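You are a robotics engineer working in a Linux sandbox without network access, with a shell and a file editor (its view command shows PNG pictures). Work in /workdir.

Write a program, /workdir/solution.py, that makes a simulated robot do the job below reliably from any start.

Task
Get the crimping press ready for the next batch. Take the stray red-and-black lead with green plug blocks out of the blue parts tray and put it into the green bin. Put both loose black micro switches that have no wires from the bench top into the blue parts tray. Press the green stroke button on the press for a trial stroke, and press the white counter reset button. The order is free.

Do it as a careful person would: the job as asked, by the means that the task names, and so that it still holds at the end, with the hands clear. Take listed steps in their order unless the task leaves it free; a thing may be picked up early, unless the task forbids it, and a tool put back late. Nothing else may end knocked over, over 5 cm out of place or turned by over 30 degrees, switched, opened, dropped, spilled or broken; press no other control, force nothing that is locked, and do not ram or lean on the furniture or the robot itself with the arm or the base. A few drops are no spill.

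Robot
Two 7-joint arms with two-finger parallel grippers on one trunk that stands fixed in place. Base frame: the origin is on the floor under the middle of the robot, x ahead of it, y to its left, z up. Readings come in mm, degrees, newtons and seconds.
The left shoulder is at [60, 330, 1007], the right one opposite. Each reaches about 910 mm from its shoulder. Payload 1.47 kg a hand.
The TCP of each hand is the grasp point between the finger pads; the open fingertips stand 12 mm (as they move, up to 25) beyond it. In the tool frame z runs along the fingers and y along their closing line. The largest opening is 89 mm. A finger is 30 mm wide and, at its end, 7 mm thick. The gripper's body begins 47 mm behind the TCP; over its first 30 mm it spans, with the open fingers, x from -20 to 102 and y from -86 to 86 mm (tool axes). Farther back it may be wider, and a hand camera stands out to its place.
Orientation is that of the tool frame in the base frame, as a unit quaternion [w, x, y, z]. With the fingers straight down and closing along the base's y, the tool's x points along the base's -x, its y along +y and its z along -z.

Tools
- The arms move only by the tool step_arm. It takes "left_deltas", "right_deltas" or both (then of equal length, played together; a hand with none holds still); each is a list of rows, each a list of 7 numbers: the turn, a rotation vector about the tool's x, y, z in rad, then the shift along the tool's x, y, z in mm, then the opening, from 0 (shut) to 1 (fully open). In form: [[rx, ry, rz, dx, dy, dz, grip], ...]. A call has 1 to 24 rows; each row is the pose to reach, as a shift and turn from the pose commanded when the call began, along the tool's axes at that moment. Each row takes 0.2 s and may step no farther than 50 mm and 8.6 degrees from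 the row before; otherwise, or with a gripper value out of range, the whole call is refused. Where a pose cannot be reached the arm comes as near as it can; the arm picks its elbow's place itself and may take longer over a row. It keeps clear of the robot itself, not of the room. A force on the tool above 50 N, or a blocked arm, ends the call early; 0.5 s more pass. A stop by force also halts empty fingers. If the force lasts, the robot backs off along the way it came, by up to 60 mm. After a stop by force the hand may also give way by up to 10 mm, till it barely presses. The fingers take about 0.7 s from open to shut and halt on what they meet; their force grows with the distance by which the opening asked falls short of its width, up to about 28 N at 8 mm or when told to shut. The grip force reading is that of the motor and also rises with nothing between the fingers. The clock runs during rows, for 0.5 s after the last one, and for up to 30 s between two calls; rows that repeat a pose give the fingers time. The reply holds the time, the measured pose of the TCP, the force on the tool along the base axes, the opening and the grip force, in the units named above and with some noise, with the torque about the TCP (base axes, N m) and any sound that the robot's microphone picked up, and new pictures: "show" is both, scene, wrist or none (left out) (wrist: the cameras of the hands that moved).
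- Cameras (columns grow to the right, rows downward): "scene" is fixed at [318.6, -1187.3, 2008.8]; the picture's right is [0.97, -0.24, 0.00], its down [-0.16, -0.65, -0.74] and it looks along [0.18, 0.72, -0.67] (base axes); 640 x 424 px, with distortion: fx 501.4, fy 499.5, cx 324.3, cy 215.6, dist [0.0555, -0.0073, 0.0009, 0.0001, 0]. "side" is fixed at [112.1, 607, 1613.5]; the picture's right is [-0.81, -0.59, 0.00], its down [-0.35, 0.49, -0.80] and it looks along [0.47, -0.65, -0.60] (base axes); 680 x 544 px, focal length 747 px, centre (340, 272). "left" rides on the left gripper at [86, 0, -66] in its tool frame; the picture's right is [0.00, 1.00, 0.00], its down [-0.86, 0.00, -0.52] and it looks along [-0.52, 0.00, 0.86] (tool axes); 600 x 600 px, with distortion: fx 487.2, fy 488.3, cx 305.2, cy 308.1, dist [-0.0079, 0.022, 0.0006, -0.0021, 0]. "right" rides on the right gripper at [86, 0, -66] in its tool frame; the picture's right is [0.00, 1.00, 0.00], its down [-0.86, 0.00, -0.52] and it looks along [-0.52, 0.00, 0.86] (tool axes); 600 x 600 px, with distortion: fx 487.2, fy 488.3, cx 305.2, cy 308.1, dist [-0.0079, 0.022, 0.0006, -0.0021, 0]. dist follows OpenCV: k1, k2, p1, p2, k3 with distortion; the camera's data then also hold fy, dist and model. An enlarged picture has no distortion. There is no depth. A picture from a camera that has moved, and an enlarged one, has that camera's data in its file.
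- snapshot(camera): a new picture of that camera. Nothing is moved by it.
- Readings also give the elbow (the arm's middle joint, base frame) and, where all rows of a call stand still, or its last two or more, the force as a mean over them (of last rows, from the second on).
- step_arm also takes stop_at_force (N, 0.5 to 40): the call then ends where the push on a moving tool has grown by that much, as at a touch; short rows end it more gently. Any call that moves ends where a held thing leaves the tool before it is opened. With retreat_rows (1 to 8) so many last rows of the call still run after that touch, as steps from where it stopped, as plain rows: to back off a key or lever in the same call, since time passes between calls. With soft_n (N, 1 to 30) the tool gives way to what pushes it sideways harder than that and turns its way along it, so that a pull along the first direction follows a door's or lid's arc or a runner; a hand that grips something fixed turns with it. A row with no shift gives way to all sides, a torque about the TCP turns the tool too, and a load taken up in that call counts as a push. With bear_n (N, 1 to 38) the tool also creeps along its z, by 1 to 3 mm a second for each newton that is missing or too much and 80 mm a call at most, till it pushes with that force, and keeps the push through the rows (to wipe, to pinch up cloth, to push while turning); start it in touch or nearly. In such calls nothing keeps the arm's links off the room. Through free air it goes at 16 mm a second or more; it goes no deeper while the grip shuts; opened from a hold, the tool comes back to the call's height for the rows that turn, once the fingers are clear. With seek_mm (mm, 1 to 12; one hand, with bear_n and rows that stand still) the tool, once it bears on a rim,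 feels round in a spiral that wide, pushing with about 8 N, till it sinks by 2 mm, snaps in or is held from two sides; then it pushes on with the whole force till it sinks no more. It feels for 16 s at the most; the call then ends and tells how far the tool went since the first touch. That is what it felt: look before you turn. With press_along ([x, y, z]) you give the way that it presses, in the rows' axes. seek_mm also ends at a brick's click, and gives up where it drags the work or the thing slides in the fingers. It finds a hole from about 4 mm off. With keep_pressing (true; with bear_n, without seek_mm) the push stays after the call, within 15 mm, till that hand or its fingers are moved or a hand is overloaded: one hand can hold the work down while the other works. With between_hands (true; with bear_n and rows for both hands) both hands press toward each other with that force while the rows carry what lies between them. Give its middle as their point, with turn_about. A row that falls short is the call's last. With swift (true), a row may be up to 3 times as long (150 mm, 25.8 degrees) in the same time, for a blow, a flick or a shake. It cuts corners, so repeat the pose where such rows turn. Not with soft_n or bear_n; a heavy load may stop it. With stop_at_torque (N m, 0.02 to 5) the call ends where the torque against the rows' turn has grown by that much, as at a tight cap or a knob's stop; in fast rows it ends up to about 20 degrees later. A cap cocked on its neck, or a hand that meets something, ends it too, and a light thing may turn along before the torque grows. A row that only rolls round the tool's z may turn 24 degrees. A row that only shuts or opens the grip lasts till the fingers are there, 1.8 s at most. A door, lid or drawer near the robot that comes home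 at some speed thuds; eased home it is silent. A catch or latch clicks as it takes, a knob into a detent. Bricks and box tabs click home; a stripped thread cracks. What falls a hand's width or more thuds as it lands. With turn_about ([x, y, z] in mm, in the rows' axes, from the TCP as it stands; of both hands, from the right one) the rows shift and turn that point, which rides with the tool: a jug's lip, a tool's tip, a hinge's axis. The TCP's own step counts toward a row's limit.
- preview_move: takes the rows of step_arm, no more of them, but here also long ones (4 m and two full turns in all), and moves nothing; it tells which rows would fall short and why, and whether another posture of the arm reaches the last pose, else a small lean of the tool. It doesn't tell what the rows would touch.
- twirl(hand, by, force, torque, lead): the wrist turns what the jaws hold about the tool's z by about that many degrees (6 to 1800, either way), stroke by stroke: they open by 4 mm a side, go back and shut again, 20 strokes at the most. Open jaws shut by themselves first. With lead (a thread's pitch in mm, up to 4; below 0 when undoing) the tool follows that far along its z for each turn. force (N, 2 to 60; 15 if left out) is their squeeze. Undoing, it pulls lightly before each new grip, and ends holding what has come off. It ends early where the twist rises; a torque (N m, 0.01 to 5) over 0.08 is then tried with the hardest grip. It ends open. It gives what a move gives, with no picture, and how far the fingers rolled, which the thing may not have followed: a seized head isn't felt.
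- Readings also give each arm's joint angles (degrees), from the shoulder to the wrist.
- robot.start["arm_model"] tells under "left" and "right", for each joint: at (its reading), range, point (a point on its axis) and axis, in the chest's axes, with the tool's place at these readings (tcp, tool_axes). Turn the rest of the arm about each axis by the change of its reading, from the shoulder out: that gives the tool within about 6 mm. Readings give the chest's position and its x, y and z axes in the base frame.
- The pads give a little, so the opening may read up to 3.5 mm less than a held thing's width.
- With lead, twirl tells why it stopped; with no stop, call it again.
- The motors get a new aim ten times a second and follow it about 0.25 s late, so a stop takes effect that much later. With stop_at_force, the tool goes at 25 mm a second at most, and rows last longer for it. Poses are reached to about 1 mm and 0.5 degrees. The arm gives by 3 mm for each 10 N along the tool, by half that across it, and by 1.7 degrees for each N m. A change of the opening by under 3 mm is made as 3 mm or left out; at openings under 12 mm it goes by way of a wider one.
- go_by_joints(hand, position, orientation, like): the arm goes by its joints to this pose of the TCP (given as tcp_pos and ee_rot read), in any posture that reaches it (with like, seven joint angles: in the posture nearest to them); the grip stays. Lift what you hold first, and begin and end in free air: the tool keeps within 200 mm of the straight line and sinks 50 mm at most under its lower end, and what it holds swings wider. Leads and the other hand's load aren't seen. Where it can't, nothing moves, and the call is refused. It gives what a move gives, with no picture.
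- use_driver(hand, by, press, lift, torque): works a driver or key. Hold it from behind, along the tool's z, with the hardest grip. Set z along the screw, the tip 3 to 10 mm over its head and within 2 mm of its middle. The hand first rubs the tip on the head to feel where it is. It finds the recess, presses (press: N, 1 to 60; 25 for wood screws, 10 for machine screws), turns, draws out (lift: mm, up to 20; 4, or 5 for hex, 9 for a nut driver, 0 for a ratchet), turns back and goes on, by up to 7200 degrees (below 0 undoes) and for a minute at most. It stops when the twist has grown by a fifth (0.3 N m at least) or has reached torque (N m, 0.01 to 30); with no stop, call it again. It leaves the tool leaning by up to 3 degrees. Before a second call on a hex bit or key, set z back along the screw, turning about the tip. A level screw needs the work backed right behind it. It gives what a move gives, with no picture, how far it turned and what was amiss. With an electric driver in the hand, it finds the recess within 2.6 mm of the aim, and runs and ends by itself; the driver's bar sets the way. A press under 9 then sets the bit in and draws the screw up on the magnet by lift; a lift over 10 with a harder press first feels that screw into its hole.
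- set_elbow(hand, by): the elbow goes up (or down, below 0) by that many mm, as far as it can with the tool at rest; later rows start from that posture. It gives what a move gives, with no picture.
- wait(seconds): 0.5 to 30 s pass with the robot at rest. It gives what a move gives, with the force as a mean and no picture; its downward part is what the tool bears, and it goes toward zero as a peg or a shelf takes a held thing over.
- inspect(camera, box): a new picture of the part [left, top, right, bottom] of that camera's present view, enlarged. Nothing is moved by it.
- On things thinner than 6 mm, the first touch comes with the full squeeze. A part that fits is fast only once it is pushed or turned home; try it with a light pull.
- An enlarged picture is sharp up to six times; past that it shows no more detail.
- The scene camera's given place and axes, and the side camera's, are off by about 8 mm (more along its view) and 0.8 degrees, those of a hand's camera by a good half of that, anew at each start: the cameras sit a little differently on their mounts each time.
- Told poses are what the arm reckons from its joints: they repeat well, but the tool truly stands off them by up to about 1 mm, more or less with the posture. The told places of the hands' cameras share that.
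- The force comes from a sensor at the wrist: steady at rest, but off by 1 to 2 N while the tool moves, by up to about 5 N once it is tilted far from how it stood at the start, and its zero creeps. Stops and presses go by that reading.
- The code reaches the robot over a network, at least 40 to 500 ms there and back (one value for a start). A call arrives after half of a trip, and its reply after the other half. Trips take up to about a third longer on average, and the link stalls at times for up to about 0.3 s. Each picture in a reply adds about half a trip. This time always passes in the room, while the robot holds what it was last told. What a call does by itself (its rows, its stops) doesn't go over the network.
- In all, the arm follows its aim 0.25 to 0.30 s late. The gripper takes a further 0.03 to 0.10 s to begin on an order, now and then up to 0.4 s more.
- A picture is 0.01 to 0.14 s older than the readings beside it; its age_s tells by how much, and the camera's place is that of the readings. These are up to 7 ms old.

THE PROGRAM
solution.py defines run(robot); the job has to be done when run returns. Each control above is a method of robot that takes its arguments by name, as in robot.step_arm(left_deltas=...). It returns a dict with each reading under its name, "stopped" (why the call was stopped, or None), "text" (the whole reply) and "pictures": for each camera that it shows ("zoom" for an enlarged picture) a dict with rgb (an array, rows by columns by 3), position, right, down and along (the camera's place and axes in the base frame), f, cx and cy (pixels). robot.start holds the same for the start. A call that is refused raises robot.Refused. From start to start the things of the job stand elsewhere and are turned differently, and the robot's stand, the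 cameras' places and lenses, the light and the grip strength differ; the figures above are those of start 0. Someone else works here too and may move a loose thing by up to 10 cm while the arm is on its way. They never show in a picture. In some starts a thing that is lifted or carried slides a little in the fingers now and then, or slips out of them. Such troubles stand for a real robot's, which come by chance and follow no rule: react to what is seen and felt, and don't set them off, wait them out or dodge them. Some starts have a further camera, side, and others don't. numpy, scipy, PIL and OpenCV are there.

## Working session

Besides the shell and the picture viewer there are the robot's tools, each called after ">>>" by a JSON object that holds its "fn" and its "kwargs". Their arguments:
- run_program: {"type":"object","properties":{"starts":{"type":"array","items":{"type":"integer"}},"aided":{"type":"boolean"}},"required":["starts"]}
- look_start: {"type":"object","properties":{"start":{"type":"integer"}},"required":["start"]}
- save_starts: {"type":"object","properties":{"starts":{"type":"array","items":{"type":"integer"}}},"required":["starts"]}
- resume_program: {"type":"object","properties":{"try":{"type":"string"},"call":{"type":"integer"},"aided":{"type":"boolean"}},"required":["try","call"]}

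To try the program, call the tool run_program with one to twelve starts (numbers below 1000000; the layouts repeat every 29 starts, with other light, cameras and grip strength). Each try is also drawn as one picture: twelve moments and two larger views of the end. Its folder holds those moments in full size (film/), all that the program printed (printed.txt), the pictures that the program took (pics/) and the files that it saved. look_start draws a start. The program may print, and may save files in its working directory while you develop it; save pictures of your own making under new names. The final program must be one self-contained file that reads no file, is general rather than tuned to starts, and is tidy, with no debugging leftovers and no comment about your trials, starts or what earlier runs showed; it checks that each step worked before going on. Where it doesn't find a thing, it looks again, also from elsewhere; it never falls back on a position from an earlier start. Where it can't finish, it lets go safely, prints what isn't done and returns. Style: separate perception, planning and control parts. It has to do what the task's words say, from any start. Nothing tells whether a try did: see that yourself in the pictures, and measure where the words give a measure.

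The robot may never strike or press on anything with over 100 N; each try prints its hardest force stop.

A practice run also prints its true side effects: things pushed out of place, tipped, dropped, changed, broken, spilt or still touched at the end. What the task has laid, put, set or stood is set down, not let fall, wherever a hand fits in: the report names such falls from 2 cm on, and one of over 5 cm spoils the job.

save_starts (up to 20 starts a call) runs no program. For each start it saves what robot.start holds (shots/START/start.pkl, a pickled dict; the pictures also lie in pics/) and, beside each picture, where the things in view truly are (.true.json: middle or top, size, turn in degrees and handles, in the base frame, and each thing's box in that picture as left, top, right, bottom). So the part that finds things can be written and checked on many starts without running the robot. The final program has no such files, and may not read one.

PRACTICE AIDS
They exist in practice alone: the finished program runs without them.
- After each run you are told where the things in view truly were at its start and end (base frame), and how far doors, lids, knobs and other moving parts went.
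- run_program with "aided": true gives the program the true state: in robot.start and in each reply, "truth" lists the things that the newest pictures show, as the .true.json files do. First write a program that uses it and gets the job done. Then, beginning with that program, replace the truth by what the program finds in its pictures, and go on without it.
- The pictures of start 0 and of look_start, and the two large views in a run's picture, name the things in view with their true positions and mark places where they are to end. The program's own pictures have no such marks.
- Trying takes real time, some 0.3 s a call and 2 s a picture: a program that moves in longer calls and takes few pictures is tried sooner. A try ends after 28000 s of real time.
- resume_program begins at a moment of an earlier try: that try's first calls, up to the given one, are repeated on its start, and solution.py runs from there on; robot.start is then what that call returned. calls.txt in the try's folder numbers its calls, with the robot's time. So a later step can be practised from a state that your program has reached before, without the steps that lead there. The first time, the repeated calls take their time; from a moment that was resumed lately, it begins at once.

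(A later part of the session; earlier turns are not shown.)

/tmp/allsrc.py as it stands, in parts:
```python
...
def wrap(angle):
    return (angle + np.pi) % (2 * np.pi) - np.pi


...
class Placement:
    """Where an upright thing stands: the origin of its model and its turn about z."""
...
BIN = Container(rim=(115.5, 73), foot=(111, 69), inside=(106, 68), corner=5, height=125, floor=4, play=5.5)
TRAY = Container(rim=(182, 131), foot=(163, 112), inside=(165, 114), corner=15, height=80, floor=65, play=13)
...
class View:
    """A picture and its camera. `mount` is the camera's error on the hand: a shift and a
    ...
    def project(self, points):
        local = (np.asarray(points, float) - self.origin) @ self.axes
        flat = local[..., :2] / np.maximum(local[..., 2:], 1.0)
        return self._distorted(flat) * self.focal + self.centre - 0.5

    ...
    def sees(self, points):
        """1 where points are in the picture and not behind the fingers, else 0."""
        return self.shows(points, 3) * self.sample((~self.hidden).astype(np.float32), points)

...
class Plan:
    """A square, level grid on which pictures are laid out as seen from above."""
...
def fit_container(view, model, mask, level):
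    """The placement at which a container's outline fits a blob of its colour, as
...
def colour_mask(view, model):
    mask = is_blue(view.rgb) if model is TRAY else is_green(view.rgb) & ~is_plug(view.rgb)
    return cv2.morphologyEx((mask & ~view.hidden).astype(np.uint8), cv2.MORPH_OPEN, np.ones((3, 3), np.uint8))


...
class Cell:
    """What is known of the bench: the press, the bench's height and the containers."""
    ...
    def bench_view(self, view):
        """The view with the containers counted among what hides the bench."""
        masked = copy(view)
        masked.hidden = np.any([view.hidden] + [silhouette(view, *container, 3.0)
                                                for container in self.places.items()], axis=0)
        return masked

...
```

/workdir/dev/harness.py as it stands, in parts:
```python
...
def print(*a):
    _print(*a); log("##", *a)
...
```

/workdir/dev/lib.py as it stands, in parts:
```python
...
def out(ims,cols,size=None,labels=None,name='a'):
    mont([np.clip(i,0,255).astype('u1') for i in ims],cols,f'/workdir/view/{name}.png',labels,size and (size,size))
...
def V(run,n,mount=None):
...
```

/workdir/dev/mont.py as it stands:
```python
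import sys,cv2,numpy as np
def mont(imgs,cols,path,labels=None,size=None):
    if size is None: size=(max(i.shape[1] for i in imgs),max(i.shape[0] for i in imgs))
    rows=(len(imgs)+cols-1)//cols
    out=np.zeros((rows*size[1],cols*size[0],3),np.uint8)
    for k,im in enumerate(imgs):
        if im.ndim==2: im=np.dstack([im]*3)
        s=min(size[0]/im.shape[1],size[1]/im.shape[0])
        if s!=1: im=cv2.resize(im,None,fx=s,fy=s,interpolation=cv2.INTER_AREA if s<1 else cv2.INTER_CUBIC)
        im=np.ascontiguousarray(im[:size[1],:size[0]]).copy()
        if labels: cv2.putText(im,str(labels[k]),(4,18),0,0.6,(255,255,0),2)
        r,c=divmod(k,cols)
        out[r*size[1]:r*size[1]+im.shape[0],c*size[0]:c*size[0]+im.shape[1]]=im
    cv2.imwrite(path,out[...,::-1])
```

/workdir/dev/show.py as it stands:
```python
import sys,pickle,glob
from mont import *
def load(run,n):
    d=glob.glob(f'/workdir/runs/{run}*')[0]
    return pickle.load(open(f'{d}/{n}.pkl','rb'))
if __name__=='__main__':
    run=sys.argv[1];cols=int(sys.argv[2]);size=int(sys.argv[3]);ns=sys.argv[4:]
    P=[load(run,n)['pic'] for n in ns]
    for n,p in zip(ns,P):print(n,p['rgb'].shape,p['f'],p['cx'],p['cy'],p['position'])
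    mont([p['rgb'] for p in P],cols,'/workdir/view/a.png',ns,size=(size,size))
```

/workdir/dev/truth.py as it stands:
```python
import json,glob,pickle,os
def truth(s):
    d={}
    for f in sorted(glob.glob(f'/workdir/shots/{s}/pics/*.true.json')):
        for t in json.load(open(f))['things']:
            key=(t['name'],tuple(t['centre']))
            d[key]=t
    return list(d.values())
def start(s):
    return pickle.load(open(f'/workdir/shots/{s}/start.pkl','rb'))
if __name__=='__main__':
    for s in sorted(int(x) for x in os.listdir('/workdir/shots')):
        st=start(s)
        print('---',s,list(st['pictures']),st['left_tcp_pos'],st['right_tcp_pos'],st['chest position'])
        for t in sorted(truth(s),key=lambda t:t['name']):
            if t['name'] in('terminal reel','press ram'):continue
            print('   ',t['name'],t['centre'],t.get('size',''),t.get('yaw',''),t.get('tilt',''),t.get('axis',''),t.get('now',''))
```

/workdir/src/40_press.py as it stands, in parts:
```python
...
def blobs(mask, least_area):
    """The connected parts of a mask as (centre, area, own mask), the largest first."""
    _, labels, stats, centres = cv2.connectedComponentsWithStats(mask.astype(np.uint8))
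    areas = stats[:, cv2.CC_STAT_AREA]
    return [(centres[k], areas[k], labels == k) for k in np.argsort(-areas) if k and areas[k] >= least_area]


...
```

```bash
cd /workdir && cat src/70_planning.py src/75_grasps.py src/80_control.py
```

```text
# ======================================================================================
# Planning: routes and viewpoints
# ======================================================================================

@lru_cache(maxsize=None)
def hand_points(opening):
    """Points all over the hand's surface, in the tool frame."""
    points = []
    for box in finger_boxes(opening) + HAND_BODY:
        axes = [np.linspace(a, b, int(abs(b - a) / 10) + 2) for a, b in np.transpose(box)]
        grid = np.stack(np.meshgrid(*axes), -1).reshape(-1, 3)
        points.append(grid[np.any(np.isclose(grid, box[0]) | np.isclose(grid, box[1]), axis=1)])
    return np.vstack(points)


def distance_to(obstacles, points):
    """From each point to the nearest obstacle; obstacles are (placement, boxes) pairs."""
    nearest = np.full(len(points), np.inf)
    for placement, boxes in obstacles:
        local = placement.to_local(points)
        for box in boxes:
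            outside = np.abs(local - box.mean(0)) - np.abs(box[1] - box[0]) / 2
            signed = np.linalg.norm(np.maximum(outside, 0), axis=1) + np.minimum(outside.max(1), 0)
            nearest = np.minimum(nearest, signed)
    return nearest


@dataclass
class Reach:
    """What one arm can get to. Its wrist rolls to either side of `rest_roll`, which is
    counted from the line between the shoulder and the tool."""
    shoulder: np.ndarray
    rest_roll: float

    def bearing(self, position):
        return yaw_of(position - self.shoulder)

    def roll(self, pose):
        return wrap(pose.yaw - self.bearing(pose.position) - self.rest_roll)

    def wrist(self, pose):
        along = pose.axes[:, 2]
        behind = pose.position - WRIST_BEHIND_TOOL * along
        home = self.shoulder - behind
        return behind + WRIST_OFFSET * unit(home - (home @ along) * along)

    def stretches_to(self, pose, slack=0.0):
        return np.linalg.norm(self.wrist(pose) - self.shoulder) < WRIST_REACH + slack

    def allows(self, pose):
        return abs(self.roll(pose)) < ROLL_LIMIT and self.stretches_to(pose)

    def between(self, start, goal, stride, turn=rad(7.0)):
        """Evenly spaced poses up to `goal`, which roll the way that the wrist can."""
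        swing = self.roll(goal) - self.roll(start) + self.bearing(goal.position) - self.bearing(start.position)
        shift, tilt = goal.position - start.position, goal.lean - start.lean
        count = max(1, int(np.ceil(max(np.linalg.norm(shift) / stride, (abs(swing) + np.linalg.norm(tilt)) / turn))))
        return [Pose(start.position + share * shift, start.yaw + share * swing, start.lean + share * tilt)
                for share in np.arange(1, count + 1) / count]


NO_LOAD = np.zeros((0, 3))


class Planner:
    """Finds routes and viewpoints for one arm among obstacles."""

    def __init__(self, reach, obstacles):
        self.reach, self.obstacles = reach, obstacles

    def clearance(self, pose, opening, load=NO_LOAD):
        """Of the hand, the wrist and a load given as points in the tool frame."""
        points = np.vstack([hand_points(int(np.ceil(opening))), load]) @ pose.axes.T + pose.position
        wrist = self.reach.wrist(pose)
        forearm = np.array([wrist, wrist + 100 * unit(self.reach.shoulder + 200 * UP - wrist)])
        return min(distance_to(self.obstacles, points).min(), distance_to(self.obstacles, forearm).min() - 65)

    def is_free(self, poses, opening, margin, load=NO_LOAD):
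        path = [pose for start, goal in zip(poses, poses[1:]) for pose in self.reach.between(start, goal, 20, rad(10))]
        return (all(self.reach.stretches_to(pose, slack=3.0) for pose in path)
                and all(self.clearance(pose, opening, load) >= margin for pose in path))

    def within_reach(self, pose):
        """The pose drawn toward the shoulder, as little as the arm needs."""
        inward = -heading(self.reach.bearing(pose.position))
        while not self.reach.stretches_to(pose) and np.linalg.norm((pose.position - self.reach.shoulder)[:2]) > 300:
            pose = pose.shifted(10 * inward)
        return pose

    def route(self, start, goal, opening, load=NO_LOAD):
        """Poses that lead from `start` to `goal`: straight, else raised, else drawn in as well."""
        room = min(self.clearance(pose, opening, load) for pose in (start, goal)) - 2
        top = max(start.position[2], goal.position[2])
        for margin in sorted({min(room, 25.0), min(room, 12.0)}, reverse=True):
            if self.is_free([start, goal], opening, margin, load):
                return [goal]
            for draw_in, rise in product((0, 40, 100, 180), (0, 15, 40, 80, 140)):
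                via = [self.within_reach(replace(pose, position=at_height(pose.position, top + rise)
                                                 - draw_in * heading(self.reach.bearing(pose.position))))
                       for pose in (start, goal)]
                if self.is_free([start, *via, goal], opening, margin, load):
                    return [*via, goal]
        return None

    def has_sight(self, pose, target):
        """Whether nothing stands between the hand's camera and the things around a target."""
        line = target + np.linspace(0.06, 0.6, 14)[:, None] * (pose.position + pose.axes @ CAMERA_ON_TOOL - target)
        return distance_to(self.obstacles, line).min() > 18

    def viewpoint(self, target, yaw, tilt, distance):
        """A free pose whose camera looks at `target` from about the given side, tilt and distance."""
        outward, options = heading(self.reach.bearing(target)), []
        for turn, nod, stretch, scale in product(rad([0, 20, -20, 40, -40, 70, -70, 110, -110, 160]), rad([0, -12]),
                                                 rad([0, 8, 16, 24]), (1.0, 0.88, 0.76)):
            lean = (CAMERA_SQUINT - tilt - nod) * heading(yaw + turn) + stretch * outward
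            pose = viewing(target, yaw + turn, lean, distance * scale)
            if self.reach.allows(pose):
                blocked = not self.has_sight(pose, target)
                options.append((abs(turn) + 2 * abs(nod) + 2 * stretch + 2 * (1 - scale) + 3 * blocked, pose))
        return cheapest(options, lambda pose: self.clearance(pose, FULL_OPENING) > 35)


def cheapest(options, is_possible):
    """The possible one of (cost, choice) pairs that costs least, or None."""
    return next((choice for _, choice in sorted(options, key=lambda option: option[0]) if is_possible(choice)), None)


def viewing(target, yaw, lean, distance):
    """The pose whose camera has `target` in the middle of its picture."""
    pose = Pose(target, yaw, lean)
    sight = np.array([-np.sin(CAMERA_SQUINT), 0.0, np.cos(CAMERA_SQUINT)])
    return pose.shifted(-pose.axes @ (distance * sight + CAMERA_ON_TOOL))


# ======================================================================================
# Planning: grasps and set-downs
# ======================================================================================

HOVER = 60.0                         # how far back the hand takes its last look before a grasp
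OVER_BIN = BIN.height + 55.0         # how far over their floors the hand enters the containers
OVER_TRAY = TRAY.height - TRAY.floor + 28.0


@dataclass
class Grasp:
    """The pose at which the fingertips touch down, their opening, and the thing's width."""
    pose: Pose
    opening: float
    width: float


def touching_down(pose, opening, z):
    """The pose moved along the fingers until their lowest corner is at height `z`."""
    axes = pose.axes
    reach = np.abs(axes[2, :2]) @ [FINGER_HALF_WIDTH, opening / 2 + FINGER_THICKNESS]
    lowest = pose.position[2] + tip_length(opening) * axes[2, 2] - reach
    return pose.backed((lowest - z) / axes[2, 2])


def bite(grasp, point):
    """How far the fingertips reach past a point."""
    return tip_length(grasp.opening) - (point - grasp.pose.position) @ grasp.pose.axes[:, 2]


def can_approach(planner, grasp, margin):
    poses = [grasp.pose.backed(distance) for distance in (0.0, HOVER / 2, HOVER)]
    return (all(planner.reach.allows(pose) for pose in poses)
            and all(planner.clearance(pose, grasp.opening) > margin for pose in poses))


def leaning(yaw, pitch, roll):
    return pitch * heading(yaw) + roll * heading(yaw + np.pi / 2)


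def plan_lead_grasp(planner, lead):
    """Across the ferrite, as upright as reach and walls allow."""
    centre, options = lead.ferrite.origin, []
    pitches, rolls = rad(np.arange(-24, 25, 4)), rad(np.arange(-26, 27, 2))
    for flip, pitch, roll, rise in product((0.0, np.pi), pitches, rolls, (0, 4)):
        yaw = lead.ferrite.yaw + flip
        pose = Pose(centre, yaw, leaning(yaw, pitch, roll))
        pose = pose.shifted(np.clip(20 * pitch, -4, 4) * pose.axes[:, 0])
        grasp = Grasp(touching_down(pose, 27.0, centre[2] - FERRITE_RADIUS + rise), 27.0, 2 * FERRITE_RADIUS + 2)
        options.append((0.3 * abs(planner.reach.roll(pose)) - bite(grasp, centre), grasp))
    grasps = (cheapest(options, lambda grasp: can_approach(planner, grasp, margin)) for margin in (10.0, 1.0))
    return next(filter(None, grasps), None)


def plan_drawing_nearer(planner, cell, lead, grasp):
    """At full stretch the hand leans, and gets only a shallow hold on the lead. In that case, the
    shift over the tray's heap that brings the lead nearest to the arm; else None."""
    if abs(grasp.pose.axes[2, 1]) < np.sin(rad(18)) or cell.holder(lead.ferrite.origin) is not TRAY:
        return None
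    placement, outward, options = cell.places[TRAY], heading(planner.reach.bearing(lead.ferrite.origin)), []
    for x, y in product(np.linspace(-100, 100, 21), np.linspace(-70, 70, 15)):
        shift = at_height(placement.to_base([x, y, 0.0]) - lead.ferrite.origin, 0.0)
        if shift @ outward < -25 and TRAY.holds(placement, lead.outline + shift, margin=32).all():
            options.append((shift @ outward, shift))
    return cheapest(options, lambda shift: planner.clearance(grasp.pose.shifted(shift), grasp.opening) > 10)


def plan_switch_grasp(planner, switch, clutter, level, failed):
    """On two faces of the body if there is room for that. Grasps like the `failed` ones cost more."""
    lever_yaw, points, options = yaw_of(switch.axes[:, 0]), switch.points, []
    crowding = 0.2 if switch.stands_on_end else 1.0      # on end, it rises above the clutter
    for turn, gap, slide in product(rad(np.arange(0, 360, 15)), (6.0, 3.5), (0.0, 5.0, -5.0, 10.0, -10.0)):
        yaw = lever_yaw + turn
        along, across = heading(yaw), heading(yaw + np.pi / 2)
        spread = (points - switch.centre) @ across
        opening = np.ptp(spread) + 2 * gap
        middle = switch.centre + (spread.max() + spread.min()) / 2 * across + slide * along
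        x, y = np.meshgrid(np.linspace(-1, 1, 17) * FINGER_HALF_WIDTH,
                           opening / 2 + np.arange(1 - gap, FINGER_THICKNESS + 0.1, 1.5))
        swept = middle + np.outer([x, x], along) + np.outer([y, -y], across)
        cost = (4 * abs(np.sin(turn)) + 4 * abs(np.sin(2 * turn)) + 0.4 * (6 - gap) + 0.015 * slide ** 2
                + crowding * clutter.cost(swept) + 0.3 * abs(planner.reach.roll(Pose(middle, yaw)))
                + 1.5 * (not planner.has_sight(Pose(middle + (HOVER + 20) * UP, yaw), switch.centre))
                + 4 * sum(abs(np.sin(yaw - other.pose.yaw)) < 0.2 for other in failed))
        for pitch, roll in product(rad([0, 8, -8, 16, -16, 24, -24]), rad([0, 5, -5])):
            pose = touching_down(Pose(middle, yaw, leaning(yaw, pitch, roll)), opening, level)
            grasp = Grasp(pose, opening, np.ptp(spread))
            depth = bite(grasp, switch.centre)
            if depth > -0.7:
                options.append((cost - 0.8 * min(depth, 3.3) + 3 * abs(pitch) + 3 * abs(roll), grasp))
    grasps = (cheapest(options, lambda grasp: can_approach(planner, grasp, margin)) for margin in (8.0, 3.0))
    return next(filter(None, grasps), None)


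def as_load(lead, pose):
    """A lead's points in the tool frame, both as it lies and with its ends drooping."""
    droop = np.sum((lead.outline - lead.ferrite.origin) ** 2, axis=1) / 300
    return (np.vstack([lead.outline, lead.outline - np.outer(droop, UP)]) - pose.position) @ pose.axes


def plan_into_bin(planner, cell, opening, load):
    """The pose on the bin's floor that leaves the hand and the lead the most room."""
    placement, options = cell.places[BIN], []
    for flip, turn, pitch, x, y in product((0.0, np.pi), rad(np.arange(-18, 19, 6)), rad([0, 6, -6, 12, -12]),
                                           (0, 8, -8, 16, -16), (0, 2, -2)):
        yaw = placement.yaw + flip + turn
        pose = Pose(placement.to_base([x, y, BIN.floor]), yaw, leaning(yaw, pitch, 0.0))
        pose = touching_down(pose, opening, cell.level + BIN.floor)
        if planner.reach.allows(pose) and planner.reach.allows(pose.shifted(OVER_BIN * UP)):
            room = np.array(BIN.inside) - np.abs(placement.to_local(load @ pose.axes.T + pose.position)[:, :2])
            hand = planner.clearance(pose, opening)
            options.append((-2 * min(hand, 12.0) - min(room.min(), 12.0) + 8 * abs(pitch)
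                            + 0.3 * abs(planner.reach.roll(pose)), (pose, hand)))
    found = cheapest(options, lambda option: option[1] > 2.0)
    return found and found[0]


def plan_into_tray(planner, cell, start, opening, taken):
    """The nearest pose on the heap that is well inside the tray, well off the press and off the `taken` points."""
    placement, options = cell.places[TRAY], []
    for x, y, turn, lean in product(np.linspace(-110, 110, 7), np.linspace(-60, 60, 4),
                                    rad([0, 45, -45, 90, -90]), rad([0, 8, 16, 24])):
        spot = placement.to_base([x, y, TRAY.floor])
        if all(np.linalg.norm((spot - point)[:2]) > 50 for point in taken):
            pose = Pose(spot, start.yaw + turn, lean * heading(planner.reach.bearing(spot)))
            options.append((np.linalg.norm(spot - start.position) + 60 * abs(turn) + 500 * lean,
                            touching_down(pose, opening, spot[2])))
    return cheapest(options, lambda pose: planner.reach.allows(pose.shifted(OVER_TRAY * UP))
                    and planner.clearance(pose, opening) > 15
                    and planner.clearance(pose.shifted(2 * OVER_TRAY * UP), opening) > 45)


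# ======================================================================================
# Control: an arm
# ======================================================================================

class Arm:
    """One arm: straight and guarded moves, its gripper and its camera."""

    def __init__(self, robot, side, rest_roll):
        self.robot, self.side = robot, side
        start = robot.start
        shoulder = np.array(start["arm_model"][side]["point"][0]) @ np.array(start["chest axes"])
        self.reach = Reach(shoulder + start["chest position"], rest_roll)
        self.mount = np.zeros(6)
        self.opening = FULL_OPENING
        self._read(start)

    def _read(self, reply):
        axes = Rotation.from_quat(np.roll(reply[f"{self.side}_ee_rot"], -1)).as_matrix()
        self.pose = Pose.from_axes(reply[f"{self.side}_tcp_pos"], axes)
        self.joints = reply[f"{self.side}_joint angles"]
        self.width = reply[f"{self.side}_gripper_width"]
        self.force = np.array(reply[f"{self.side}_contact_force"])
        self.stopped = reply["stopped"]
        self.heard = str(reply.get("heard", ""))

    def _play(self, poses, openings=None, **options):
        axes = self.pose.axes
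        rows = [[*Rotation.from_matrix(axes.T @ pose.axes).as_rotvec(),
                 *((pose.position - self.pose.position) @ axes), opening / FULL_OPENING]
                for pose, opening in zip(poses, openings or [self.opening] * len(poses))]
        self._read(self.robot.step_arm(**{f"{self.side}_deltas": np.array(rows).tolist()}, **options))

    def miss(self, pose):
        turn = Rotation.from_matrix(self.pose.axes.T @ pose.axes).magnitude()
        return max(np.linalg.norm(pose.position - self.pose.position), 100 * turn)

    def move(self, goal, stride=45.0, tolerance=6.0):
        """Go straight to a pose. False if the move was stopped or fell short."""
        for _ in range(3):
            while len(poses := self.reach.between(self.pose, goal, stride)) > 22:
                self._play(poses[:22])
                if self.stopped or self.miss(poses[21]) > 25:
                    return False
            self._play(poses)
            if self.stopped or self.miss(goal) <= tolerance:
                break
        return not self.stopped and self.miss(goal) < 6.0

    def feel(self, goal, force, stride=2.0):
        """Go slowly toward a pose. True if something was met on the way, or a load was lost."""
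        poses = self.reach.between(self.pose, goal, stride)
        for first in range(0, len(poses), 24):
            self._play(poses[first:first + 24], stop_at_force=force)
            if self.stopped:
                return True
        return False

    def touch(self, goal, rise, stride=1.2):
        """Feel toward a pose, then ease off until the tool is `rise` clear of what it met."""
        way, unloaded = unit(goal.position - self.pose.position), self.force
        if self.feel(goal, 2.5, stride):
            self.nudge(-way * (rise + GIVE * max((unloaded - self.force) @ way, 0.0)))

    @property
    def is_empty(self):
        return self.width < 3.0

    def nudge(self, shift):
        """Shift the aim by a little, whatever holds the tool back, and let the force settle."""
        self._play([self.pose.shifted(shift)] * 3)

    def set_opening(self, opening):
        self.opening = float(np.clip(opening, 0.0, FULL_OPENING))
        self._play([self.pose] * 3)

    def grip(self, width):
        """Shut the fingers on a thing of about that width, by small steps until they are on it."""
        openings = [*np.arange(self.opening - 3.2, max(width - 4.0, 0.0), -3.2), 0.0, 0.0, 0.0]
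        self.opening = 0.0
        self._play([self.pose] * len(openings), openings)

    @property
    def twist(self):
        """Of the upper arm. It builds up over straight moves, and uses up the shoulder's range."""
        return rad(abs(self.joints[2]))

    def untwist(self):
        """Go by the joints to the rest posture, with the tool ending where it is."""
        orientation = np.roll(Rotation.from_matrix(self.pose.axes).as_quat(), 1)
        with suppress(self.robot.Refused):
            self._read(self.robot.go_by_joints(hand=self.side, position=self.pose.position.tolist(),
                                               orientation=orientation.tolist(), like=REST_POSTURE))

    def look(self):
        picture = self.robot.snapshot(camera=self.side)["pictures"][self.side]
        view = View(picture, self.mount)
        view.hidden = hand_mask(view, self.pose, self.width)
        return view

    def zoom(self, view, point, half_width):
        """An enlarged picture around a point. `view` must have been taken from the present pose."""
        half = view.focal[0] * half_width / ((point - view.origin) @ view.axes[:, 2])
        half = int(np.clip(half, 50, view.size.min() / 2))
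        centre = np.clip(np.round(view.project(point)), half, view.size - half).astype(int)
        box = [*(centre - half).tolist(), *(centre + half).tolist()]
        close = View(self.robot.inspect(camera=self.side, box=box)["pictures"]["zoom"], self.mount)
        close.hidden = hand_mask(close, self.pose, self.width, margin=20)
        return close
```

```bash
cd /workdir && cat dev/x8.py dev/harness.py dev/lib.py dev/t_moved.py dev/build.sh dev/summ.py; ls runs
```

```text
# ---- practice only: stale beliefs stand in for things that were moved ----
_rng = None
_once = set()
def _shift(key, lo=25, hi=90):
    if key in _once: return None
    _once.add(key)
    s = _rng.uniform(lo, hi) * heading(_rng.uniform(0, 2 * np.pi)); print("FALSIFIED", key, s); return s
_put0, _carry0, _takel0, _run0 = BenchJob._put, BenchJob._carry_switch, BenchJob._take_lead, run
def _put(self, model, *a):
    s = _shift("tray" if model is TRAY else "bin", 15, 90 if model is BIN else 50)
    if s is not None:
        p = self.cell.places[model]; self.cell.places[model] = Placement(p.origin + s, p.yaw + _rng.uniform(-.15, .15))
    return _put0(self, model, *a)
def _carry(self, switch, close):
    s = _shift("switch", 10, 60)
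    return _carry0(self, switch if s is None else replace(switch, centre=switch.centre + s), close)
def _takel(self, lead):
    s = _shift("lead", 10, 45)
    return _takel0(self, lead if s is None else Lead(Placement(lead.ferrite.origin + s, lead.ferrite.yaw), lead.likeness, lead.outline + s))
BenchJob._put, BenchJob._carry_switch, BenchJob._take_lead = _put, _carry, _takel
def run(robot):
    global _rng
    _rng = np.random.default_rng(int(np.asarray(robot.start["pictures"]["right"]["rgb"]).sum()))
    press = PressJob(robot); press.find_panel(); press.park()
    bench = BenchJob(robot, press.panel.press)
    for step in (bench.move_lead, bench.move_switch, bench.move_switch):
        try: step()
        except Unfinished as e: print("Not done", e)
    bench.park()


# ---- development harness (not part of the solution) ----
import pickle as _pk, time as _time
np.set_printoptions(precision=1, suppress=True, linewidth=170)
_N, _print = [0], print
def log(*a):
    with open("log.txt", "a") as f: _print(*a, file=f)
def print(*a):
    _print(*a); log("##", *a)
def dump(tag, obj):
    _N[0] += 1
    _pk.dump(obj, open(f"d{_N[0]:03d}_{tag}.pkl", "wb"))
def plain(v):
    return dict(picture=v.picture, hidden=np.packbits(v.hidden), mount=getattr(v, "mount", None))
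_play0, _look0, _zoom0, _read0 = Arm._play, Arm.look, Arm.zoom, Arm._read
def _read(self, reply):
    _read0(self, reply); self.reply = reply
def _play(self, poses, *a, **o):
    _play0(self, poses, *a, **o)
    log(f"  {self.side[0]} t{self.reply['time']:.0f} n{len(poses)}", self.pose.position, f"y{np.degrees(self.pose.yaw):.0f} l{np.degrees(np.linalg.norm(self.pose.lean)):.0f} m{self.miss(poses[-1]):.1f}",
          np.round(self.reply[self.side + '_joint angles']).astype(int), "F", self.force, f"w{self.width}", "e", np.round(self.reply[self.side + '_elbow']).astype(int), self.heard, "STOP" if self.stopped and "as much as was asked" in self.stopped else self.stopped or "")
def _look(self):
    v = _look0(self); v.mount = self.mount; dump("look_" + self.side, plain(v)); log("  look", _N[0]); return v
def _zoom(self, view, point, hw):
    v = _zoom0(self, view, point, hw); v.mount = self.mount; dump("zoom", dict(plain(v), point=point)); log("  zoom", _N[0], point); return v
Arm._play, Arm.look, Arm.zoom, Arm._read = _play, _look, _zoom, _read
def _show(r):
    if isinstance(r, (list, tuple)): return "[" + "; ".join(_show(x) for x in r[:6]) + f"]{len(r)}"
    if isinstance(r, Placement): return f"{r.origin} {np.degrees(r.yaw):.1f}"
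    if isinstance(r, Panel): return _show(r.press)
    if isinstance(r, Lead): return f"{_show(r.ferrite)} s{r.likeness:.2f} n{len(r.outline)}"
    if isinstance(r, Switch): return f"{r.centre} y{np.degrees(yaw_of(r.axes[:,0])):.0f} up{r.axes[2].round()} s{r.likeness:.2f} w{r.wiring:.2f}"
    if isinstance(r, Grasp): return f"{_show(r.pose)} o{r.opening:.1f} w{r.width:.1f}"
    if isinstance(r, Pose): return f"{r.position} y{np.degrees(r.yaw):.0f} lean{np.degrees(r.lean[:2])}"
    if isinstance(r, np.ndarray) and r.size > 8: return str(r.shape)
    return str(r)
def _trace(name):
    f = globals()[name]
    def g(*a, **k):
        t = _time.process_time(); r = f(*a, **k); log(f"> {name} {_time.process_time()-t:.1f}s", _show(r)); return r
    globals()[name] = g
for _n in ("locate_panel counter_changed counter_is_zero calibrate bench_level find_container is_still_there stray_ferrite busy_spots switches_near switch_again lead_again lies_in_bin "
           "plan_drawing_nearer plan_lead_grasp plan_switch_grasp plan_into_bin plan_into_tray").split():
    _trace(_n)
_survey0 = BenchJob._survey
def _survey(self, *a):
    try: _survey0(self, *a)
    finally: dump("cal", dict(mount=self.arm.mount, level=self.cell.level, press=(self.cell.press.origin, self.cell.press.yaw),
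                              places={("tray" if m is TRAY else "bin"): (p.origin, p.yaw) for m, p in self.cell.places.items()}))
BenchJob._survey = _survey
_lfl0 = BenchJob._look_for_lead
def _lfl(self, *a):
    r = _lfl0(self, *a); log("> look_for_lead", _show(r)); return r
BenchJob._look_for_lead = _lfl
_untw0 = Arm.untwist
def _untw(self):
    j = self.joints; _untw0(self); log("> untwist", np.round(j), np.round(self.joints), self.pose.position, self.stopped or "")
Arm.untwist = _untw
import glob,sys,pickle,time
src=''.join(open(f).read() for f in sorted(glob.glob('/workdir/src/*.py')))
import os
if not os.path.exists('/tmp/allsrc.py') or open('/tmp/allsrc.py').read()!=src: open('/tmp/allsrc.py','w').write(src)
sys.path.insert(0,'/tmp')
from allsrc import *
from mont import mont
from show import load
np.set_printoptions(precision=2,suppress=True,linewidth=160)
def out(ims,cols,size=None,labels=None,name='a'):
    mont([np.clip(i,0,255).astype('u1') for i in ims],cols,f'/workdir/view/{name}.png',labels,size and (size,size))
import os
def V(run,n,mount=None):
    f=glob.glob(f'/workdir/runs/{run}*/d{n:03d}_*.pkl')[0]
    d=pickle.load(open(f,'rb'))
    if 'picture' not in d: return d
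    v=View(d['picture'],d['mount'] if mount is None else mount)
    v.hidden=np.unpackbits(d['hidden'])[:v.hidden.size].reshape(v.hidden.shape)>0
    v.point=d.get('point')
    return v
import glob,re,sys,numpy as np
from truth import truth
for d in sorted(sum([glob.glob(f'/workdir/runs/{r}*') for r in sys.argv[1:]],[])):
    s=int(d.split('start')[-1]); T=truth(s%29)
    L=open(d+'/log.txt').read().split('\n')
    def pos(l): return np.array([float(x) for x in re.search(r'\[([^\[\]]*)\]',l).group(1).split()])
    def dist(p,name): 
        c=[np.linalg.norm((p-t['centre'])[:2]) for t in T if name in t['name']]
        return round(min(c)) if c else None
    sw=[dist(pos(l),'spare') for l in L if l.startswith('> seen_again') and '[' in l or l.startswith('> confirmed') and '[' in l]
    fe=[dist(pos(l),'ferrite of the front') for l in L if l.startswith('> plan_lead_grasp') and '[' in l]
    bn=[dist(pos(l),'parts ') for l in L if l.startswith('> find_container') and '[' in l]
    print(d.split('/')[-1],sw,fe,bn[:4])
#!/bin/bash
# build.sh            -> clean solution;  build.sh dev [extra.py] -> with logging harness
cd /workdir
cat src/*.py > solution.py
if [ "$1" = dev ]; then cat dev/harness.py >> solution.py; [ -n "$2" ] && cat dev/$2 >> solution.py; fi
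python3 -c "import solution" && wc -l solution.py
import sys,glob,re
for d in sorted(glob.glob(f'/workdir/runs/{sys.argv[1]}*')):
    L=open(d+'/log.txt').read().split('\n'); print('==',d.split('/')[-1])
    ez=min(int(re.search(r' e \[ *-?\d+ +-?\d+ +(\d+)\]',l).group(1)) for l in L if re.search(r' e \[',l))
    o=[];pw=None
    for l in L:
        if l.startswith('##'): o.append(l[3:])
        elif l.startswith('> bench_level'): o.append('L'+l.split()[-1][:5])
        elif l.startswith('> counter') and 'True' not in l: o.append(l[2:])
        elif l.startswith('> is_still') and 'True' not in l: o.append('MOVED')
        elif l.startswith('> plan_switch_grasp'): o.append('SG'+l[l.index(' lean'):] if 'lean' in l else 'SG None')
        elif l.startswith('> switch_again'): o.append('c'+(l[l.index(' s0'):l.index(' w')] if 'up' in l else ' None'))
        elif l.startswith('  zoom'): o.append('z')
        elif l.startswith('  r '):
            w=float(re.search(r' w([\d.-]+)',l).group(1)); z=re.search(r'\[ *\S+ +\S+ +([\d.]+) *\]',l).group(1)
            if 'STOP' in l: o.append(f'@{float(z):.0f}')
            elif 'stopped' in l: o.append('!'+l[l.index('stopped'):][:100])
            if pw and w<pw-1.2 and w<26.5: o.append(f'w{w}')
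            pw=w
        elif l.startswith('  l ') and 'stopped' in l: o.append('!'+l[l.index('stopped'):][:100])
    print('  ',f'e{ez}',' '.join(o).replace('z z','zz').replace('z z','zz'))
003_start8
004_start0
005_start5
005_start6
005_start7
006_start0
006_start5
007_start1
007_start11
007_start14
007_start16
007_start2
007_start20
007_start21
007_start22
007_start27
007_start4
007_start7
007_start8
008_start11
008_start20
008_start27
008_start61
008_start67
008_start68
008_start70
008_start71
008_start73
008_start75
008_start76
008_start8
009_start17
009_start19
009_start23
009_start25
009_start28
009_start3
009_start6
009_start9
010_start10
010_start13
010_start15
010_start18
010_start19
010_start3
011_start10
011_start12
011_start13
011_start15
011_start18
011_start3
012_start119
012_start121
012_start122
012_start125
012_start128
012_start129
012_start132
012_start135
012_start139
012_start140
012_start141
013_start119
013_start128
013_start132
013_start139
014_start121
014_start132
014_start16
014_start5
015_start146
015_start147
015_start148
015_start150
015_start152
015_start153
015_start159
015_start161
015_start165
015_start166
015_start167
015_start172
016_start166
017_start152
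017_start153
017_start37
017_start8
018_start0
018_start12
018_start24
018_start3
018_start6
018_start9
```

```bash
cd /workdir/dev && cat > t_fa.py <<'E'
from lib import *
from truth import truth
cases=[(0,28),(0,29),(6,28),(6,29),(9,17),(9,18),(12,17),(12,18),(24,17),(24,18)]
ims=[];labs=[]
for s,n in cases:
    v=V(f'018_start{s}/'.rstrip('/')+'/..//018_start%d'%s if 0 else f'018_start{s}',n)
    ims.append(v.rgb);labs.append(f'{s}:{n}')
out(ims,5,360,labs)
E
python3 t_fa.py; grep -n "FALSIFIED\|find_container\|is_still\|##" ../runs/018_start6/log.txt | head -40
```

```text
35:> find_container 0.3s [704.6 -88.3 747. ] 101.5
36:> find_container 0.3s [ 484.2 -511.7  747. ] -12.5
42:## FALSIFIED lead [-15.7 -25.9   0. ]
48:## lead: it has moved
72:> find_container 0.3s [703.7 -87.3 747. ] 101.5
73:> find_container 0.3s [ 484.4 -511.1  747. ] -12.5
101:## FALSIFIED bin [-32.4  11.9   0. ]
107:> is_still_there 0.0s False
113:> find_container 0.2s None
114:## lead: the tray or the bin was not found
143:> find_container 0.5s [703.5 -87.3 747. ] 101.6
144:> find_container 0.4s [ 484.5 -511.   747. ] 167.7
153:## lead: the lead was not found
173:> find_container 0.3s [705.3 -87.5 747. ] 101.3
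174:> find_container 0.4s [ 484.5 -511.4  747. ] -12.4
185:## lead: the lead was not found
209:> find_container 0.4s [704. -87. 747.] 101.6
210:> find_container 0.3s [ 483.7 -511.   747. ] -12.6
221:## lead: the lead was not found
243:> find_container 0.4s [704.  -87.3 747. ] 101.7
244:> find_container 0.3s [ 484.3 -511.2  747. ] 167.6
253:## lead: the lead was not found
273:> find_container 0.4s [705.  -87.7 747. ] 101.3
274:> find_container 0.3s [ 484.6 -511.5  747. ] 167.6
284:## lead: the lead was not found
285:## Not done gave up after 7 attempts
305:> find_container 0.3s [705.7 -87.9 747. ] 101.3
306:> find_container 0.3s [ 484.2 -511.3  747. ] 167.6
322:## FALSIFIED switch [  4.1 -16.9   0. ]
335:## switch: the grasp missed
358:> find_container 0.4s [704.9 -87.4 747. ] 101.1
359:> find_container 0.3s [ 483.8 -511.3  747. ] 167.4
388:## FALSIFIED tray [-20.8 -23.2   0. ]
394:> is_still_there 0.0s False
400:> find_container 0.1s [703.8 -86.4 747. ] 101.8
404:> is_still_there 0.0s True
440:> is_still_there 0.0s True
```

View /workdir/view/a.png

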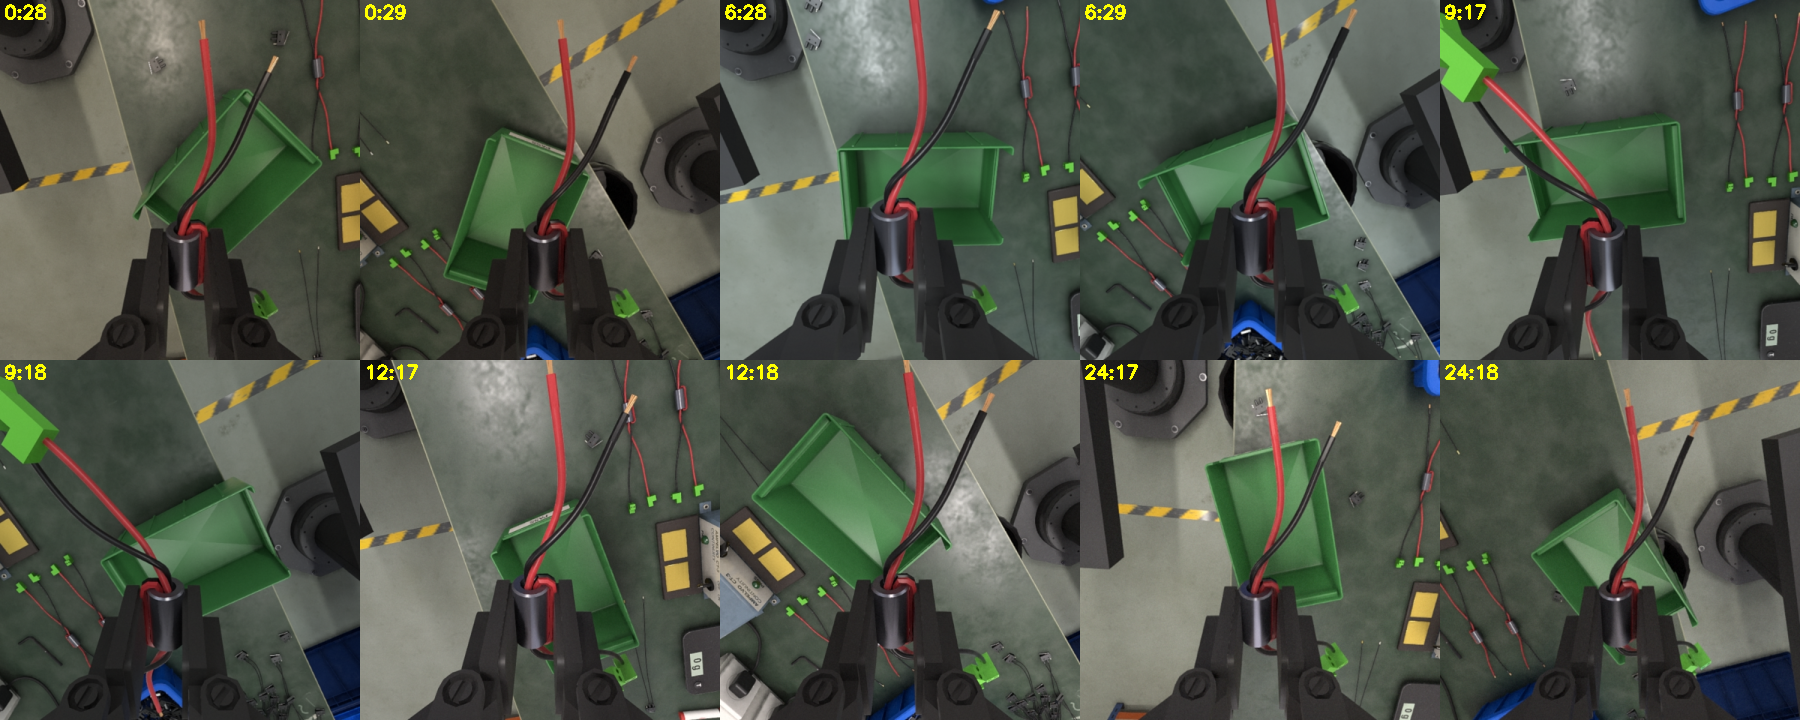

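```bash
cd /workdir/dev && sed -n 1,60p ../src/40_press.py && cat > t_fa.py <<'E'
from lib import *
import re
cases=[(0,28),(0,29),(6,28),(6,29),(9,17),(9,18),(12,17),(12,18),(24,17),(24,18)]
for s,n in cases:
    v=V(f'018_start{s}',n)
    cal=pickle.load(open(sorted(glob.glob(f'/workdir/runs/018_start{s}/d*_cal.pkl'))[0],'rb'))
    o,y=cal['places']['bin']
    r=[]
    for gap in (7,21,35,51):
        joined=cv2.morphologyEx(colour_mask(v,BIN),cv2.MORPH_CLOSE,np.ones((gap,gap),np.uint8))
        fs=[f for _,_,b in blobs(joined,4000)[:3] if (f:=fit_container(v,BIN,b,cal['level'])) is not None]
        r.append([(np.round((f[0].origin-o)[:2],1),round(np.degrees(wrap(2*(f[0].yaw-y))/2),1),round(f[1],2)) for f in fs])
    print(s,n,r)
E
python3 t_fa.py
```

```text
# ======================================================================================
# Perception: colours and the press's panel
# ======================================================================================

def purity(rgb, channel, blur=0.7):
    """By what share a colour channel exceeds both others."""
    smooth = cv2.GaussianBlur(rgb.astype(np.float32), (0, 0), blur)
    own = smooth[..., channel]
    return (own - np.delete(smooth, channel, axis=-1).max(-1)) / (own + 8)


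def is_red(rgb):
    return purity(rgb, 0) > 0.36


def is_green(rgb):
    return purity(rgb, 1) > 0.31


def is_blue(rgb):
    return purity(rgb, 2) > 0.25


def is_plug(rgb):
    """The plug blocks are a yellower green than the bin."""
    red, green, blue = np.moveaxis(cv2.GaussianBlur(rgb.astype(np.float32), (0, 0), 0.7), -1, 0)
    return (green - red > 0.27 * green) & (red - blue > 0.15 * green) & (green > 60)


def averaged(image, region):
    """The mean of an image over a region around each of its cells."""
    kernel = region.astype(np.float32) / region.sum()
    return cv2.filter2D(image.astype(np.float32), -1, kernel, borderType=cv2.BORDER_CONSTANT)


def blobs(mask, least_area):
    """The connected parts of a mask as (centre, area, own mask), the largest first."""
    _, labels, stats, centres = cv2.connectedComponentsWithStats(mask.astype(np.uint8))
    areas = stats[:, cv2.CC_STAT_AREA]
    return [(centres[k], areas[k], labels == k) for k in np.argsort(-areas) if k and areas[k] >= least_area]


def hand_mask(view, pose, opening, margin=9):
    """Where the hand's own fingers hide the picture."""
    mask = np.max([filled_hull(view.rgb.shape[:2], view.project(corners(box) @ pose.axes.T + pose.position))
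                   for box in finger_boxes(opening)], axis=0)
    return cv2.dilate(mask, np.ones((2 * margin + 1, 2 * margin + 1), np.uint8)) > 0


def controls_in(view):
    """Rough places of the green stroke button and the white reset button, or None.

    The stroke button is the round green thing that has the red power knob level with it,
    the right distance to its left. The reset button is the bright disc between the two."""
    grey = cv2.cvtColor(view.rgb, cv2.COLOR_RGB2GRAY).astype(np.float32)
    reds = blobs(is_red(view.rgb), 100)
    for centre, area, mask in blobs(purity(view.rgb, 1) > 0.17, 120):
        radius = cv2.minEnclosingCircle(cv2.findNonZero(mask.astype(np.uint8)))[1]
        if area < 0.65 * np.pi * radius ** 2:
            continue
0 28 [[], [(array([0.4, 1.8]), np.float64(0.2), np.float64(0.78))], [(array([0.4, 1.8]), np.float64(0.2), np.float64(0.78))], [(array([0.4, 1.8]), np.float64(0.2), np.float64(0.78))]]
0 29 [[], [(array([-1.8, -2.7]), np.float64(-0.0), np.float64(0.71))], [(array([-1.8, -2.7]), np.float64(-0.0), np.float64(0.71))], [(array([-1.8, -2.7]), np.float64(-0.0), np.float64(0.71))]]
6 28 [[], [(array([1.1, 1.9]), np.float64(-0.3), np.float64(0.79))], [(array([1.1, 1.9]), np.float64(-0.3), np.float64(0.79))], []]
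6 29 [[], [], [], []]
9 17 [[], [(array([ 1. , -0.5]), np.float64(0.0), np.float64(0.85))], [(array([-0.1,  0.7]), np.float64(0.2), np.float64(1.0))], [(array([-0.1,  0.7]), np.float64(0.2), np.float64(1.0))]]
9 18 [[], [(array([-1.1, -1.9]), np.float64(-1.1), np.float64(0.74))], [(array([-1.1, -1.9]), np.float64(-1.1), np.float64(0.74))], [(array([-1.1, -1.9]), np.float64(-1.1), np.float64(0.74))]]
12 17 [[], [(array([0.9, 1.9]), np.float64(0.1), np.float64(0.78))], [(array([0.9, 1.9]), np.float64(0.1), np.float64(0.78))], [(array([0.9, 1.9]), np.float64(0.1), np.float64(0.78))]]
12 18 [[], [(array([-0.2, -2.5]), np.float64(0.0), np.float64(0.78))], [(array([-0.2, -2.5]), np.float64(0.0), np.float64(0.78))], [(array([-0.2, -2.5]), np.float64(0.0), np.float64(0.78))]]
24 17 [[], [(array([0.2, 1.5]), np.float64(0.3), np.float64(0.79))], [(array([0.2, 1.5]), np.float64(0.3), np.float64(0.79))], [(array([0.2, 1.5]), np.float64(0.3), np.float64(0.79))]]
24 18 [[], [], [], []]
```

```bash
cd /workdir/dev && cat > t_hov.py <<'E'
from lib import *
import re
def cases(runs):
    for d in sorted(sum([glob.glob(f'/workdir/runs/{r}*') for r in runs],[])):
        if not os.path.exists(d+'/log.txt'): continue
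        L=open(d+'/log.txt').read().split('\n')
        cals=sorted(glob.glob(d+'/d*_cal.pkl'))
        last=None
        for i,l in enumerate(L):
            if l.startswith('  look'): last=int(l.split()[1])
            if l.startswith('> switch_again'):
                cal=[c for c in cals if int(os.path.basename(c)[1:4])<last][-1]
                yield d,last,pickle.load(open(cal,'rb')),l
def cell_of(cal):
    c=Cell(Placement(*cal['press']),cal['level'])
    c.places={TRAY:Placement(*cal['places']['tray']),BIN:Placement(*cal['places']['bin'])}
    return c
def VV(d,n):
    dd=pickle.load(open(glob.glob(f'{d}/d{n:03d}_*.pkl')[0],'rb'))
    v=View(dd['picture'],dd['mount']); v.hidden=np.unpackbits(dd['hidden'])[:v.hidden.size].reshape(v.hidden.shape)>0
    return v
if __name__=='__main__':
    ims=[];labs=[]
    for d,n,cal,l in cases(['017','012']):
        v=VV(d,n); c=cell_of(cal); b=c.bench_view(v)
        m=re.search(r'\[([^\[\]]*)\]',l)
        if not m: print(d,l); continue
        p=np.array(m.group(1).split(),float)
        pts=Plan(p,12,3).points
        print(d[-12:],n,l[15:],round(v.sees(pts).mean(),2),round(b.sees(pts).mean(),2))
        im=v.rgb.copy(); im[b.hidden]=im[b.hidden]//2+[100,0,0]
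        cv2.circle(im,tuple(v.project(p).astype(int).tolist()),6,(255,255,0),2)
        ims.append(im);labs.append(f'{d[-3:]}:{n}')
    out(ims[:18],6,300,labs[:18])
E
python3 t_hov.py
```

```text
012_start119 27 0.0s [ 602.4 -340.   755.4] y-92 up[0. 0. 1.] s0.80 w0.00 1.0 0.0
012_start119 33 0.0s [ 551.6 -333.4  755.4] y148 up[0. 0. 1.] s0.73 w0.01 1.0 0.0
012_start121 29 0.0s [ 536.  -192.   752.2] y136 up[0. 0. 1.] s0.76 w0.02 1.0 0.0
012_start121 37 0.0s [449.6 177.2 752.2] y90 up[0. 0. 1.] s0.65 w1.00 1.0 1.0
012_start122 26 0.0s [ 388.3 -217.8  748. ] y46 up[0. 0. 1.] s0.72 w0.01 1.0 0.0
012_start122 33 0.0s [ 370.3 -265.4  748. ] y48 up[0. 0. 1.] s0.73 w0.01 1.0 0.0
012_start125 26 0.0s [ 370.5 -163.9  756.9] y-80 up[0. 0. 1.] s0.77 w0.00 1.0 0.0
012_start125 34 0.0s [ 409.7 -300.9  756.9] y104 up[0. 0. 1.] s0.72 w0.11 1.0 0.0
012_start128 26 0.0s [ 477.5 -200.3  753.5] y-82 up[0. 0. 1.] s0.75 w0.00 1.0 0.0
012_start128 32 0.0s [ 621.1 -387.5  753.5] y-52 up[0. 0. 1.] s0.78 w0.02 1.0 0.0
012_start129 25 0.0s [ 548.4 -469.1  753.9] y168 up[0. 0. 1.] s0.75 w0.00 1.0 0.0
012_start129 34 0.0s [ 558.2 -394.7  753.9] y66 up[0. 0. 1.] s0.75 w0.06 1.0 0.02
012_start132 28 0.0s [428.4 -32.6 756.4] y-96 up[0. 0. 1.] s0.76 w0.01 1.0 0.0
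012_start132 44 0.0s [ 485.  -198.   756.4] y64 up[0. 0. 1.] s0.63 w1.00 1.0 1.0
012_start135 25 0.0s [ 451.7 -186.7  759.6] y100 up[0. 0. 1.] s0.72 w0.09 1.0 0.0
012_start135 32 0.0s [ 427.1 -117.9  759.6] y164 up[0. 0. 1.] s0.77 w0.02 1.0 0.01
012_start139 25 0.0s [ 378.6 -320.2  749.4] y174 up[0. 0. 1.] s0.73 w0.03 1.0 0.0
012_start139 33 0.0s [ 428.2 -160.2  749.4] y-100 up[0. 0. 1.] s0.80 w0.01 1.0 0.0
012_start140 25 0.0s [ 440.1 -163.3  754.6] y-62 up[0. 0. 1.] s0.71 w1.00 1.0 1.0
012_start140 31 0.0s [ 616.3 -296.7  754.6] y-132 up[0. 0. 1.] s0.73 w1.00 1.0 1.0
012_start141 26 0.0s [ 457.6 -166.5  749.8] y-140 up[0. 0. 1.] s0.72 w0.00 1.0 0.0
012_start141 32 0.0s [ 656.6 -308.9  749.8] y-66 up[0. 0. 1.] s0.76 w0.02 1.0 0.0
017_start152 25 0.0s [ 499.2 -145.5  751.1] y-152 up[0. 0. 1.] s0.69 w0.01 1.0 0.0
017_start152 34 0.0s [ 432.4 -363.7  751.1] y-44 up[0. 0. 1.] s0.54 w1.00 1.0 1.0
017_start153 27 0.0s [ 425.9 -103.3  748.5] y-26 up[0. 0. 1.] s0.66 w1.00 1.0 1.0
017_start153 38 0.0s [431.9   1.9 755.5] y-118 up[ 0. -1.  0.] s0.56 w0.76 1.0 0.0
/017_start37 28 0.0s [ 425.8 -104.4  752.8] y-26 up[0. 0. 1.] s0.71 w0.01 1.0 0.0
/017_start37 45 0.0s [430.2   2.2 759.8] y-122 up[ 0. -1.  0.] s0.54 w0.49 1.0 0.0
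s/017_start8 25 0.0s [ 427.  -104.3  758.6] y-26 up[0. 0. 1.] s0.61 w1.00 1.0 1.0
s/017_start8 46 0.0s [429.8   1.5 765.6] y-114 up[ 0. -1.  0.] s0.53 w0.26 1.0 0.0
```

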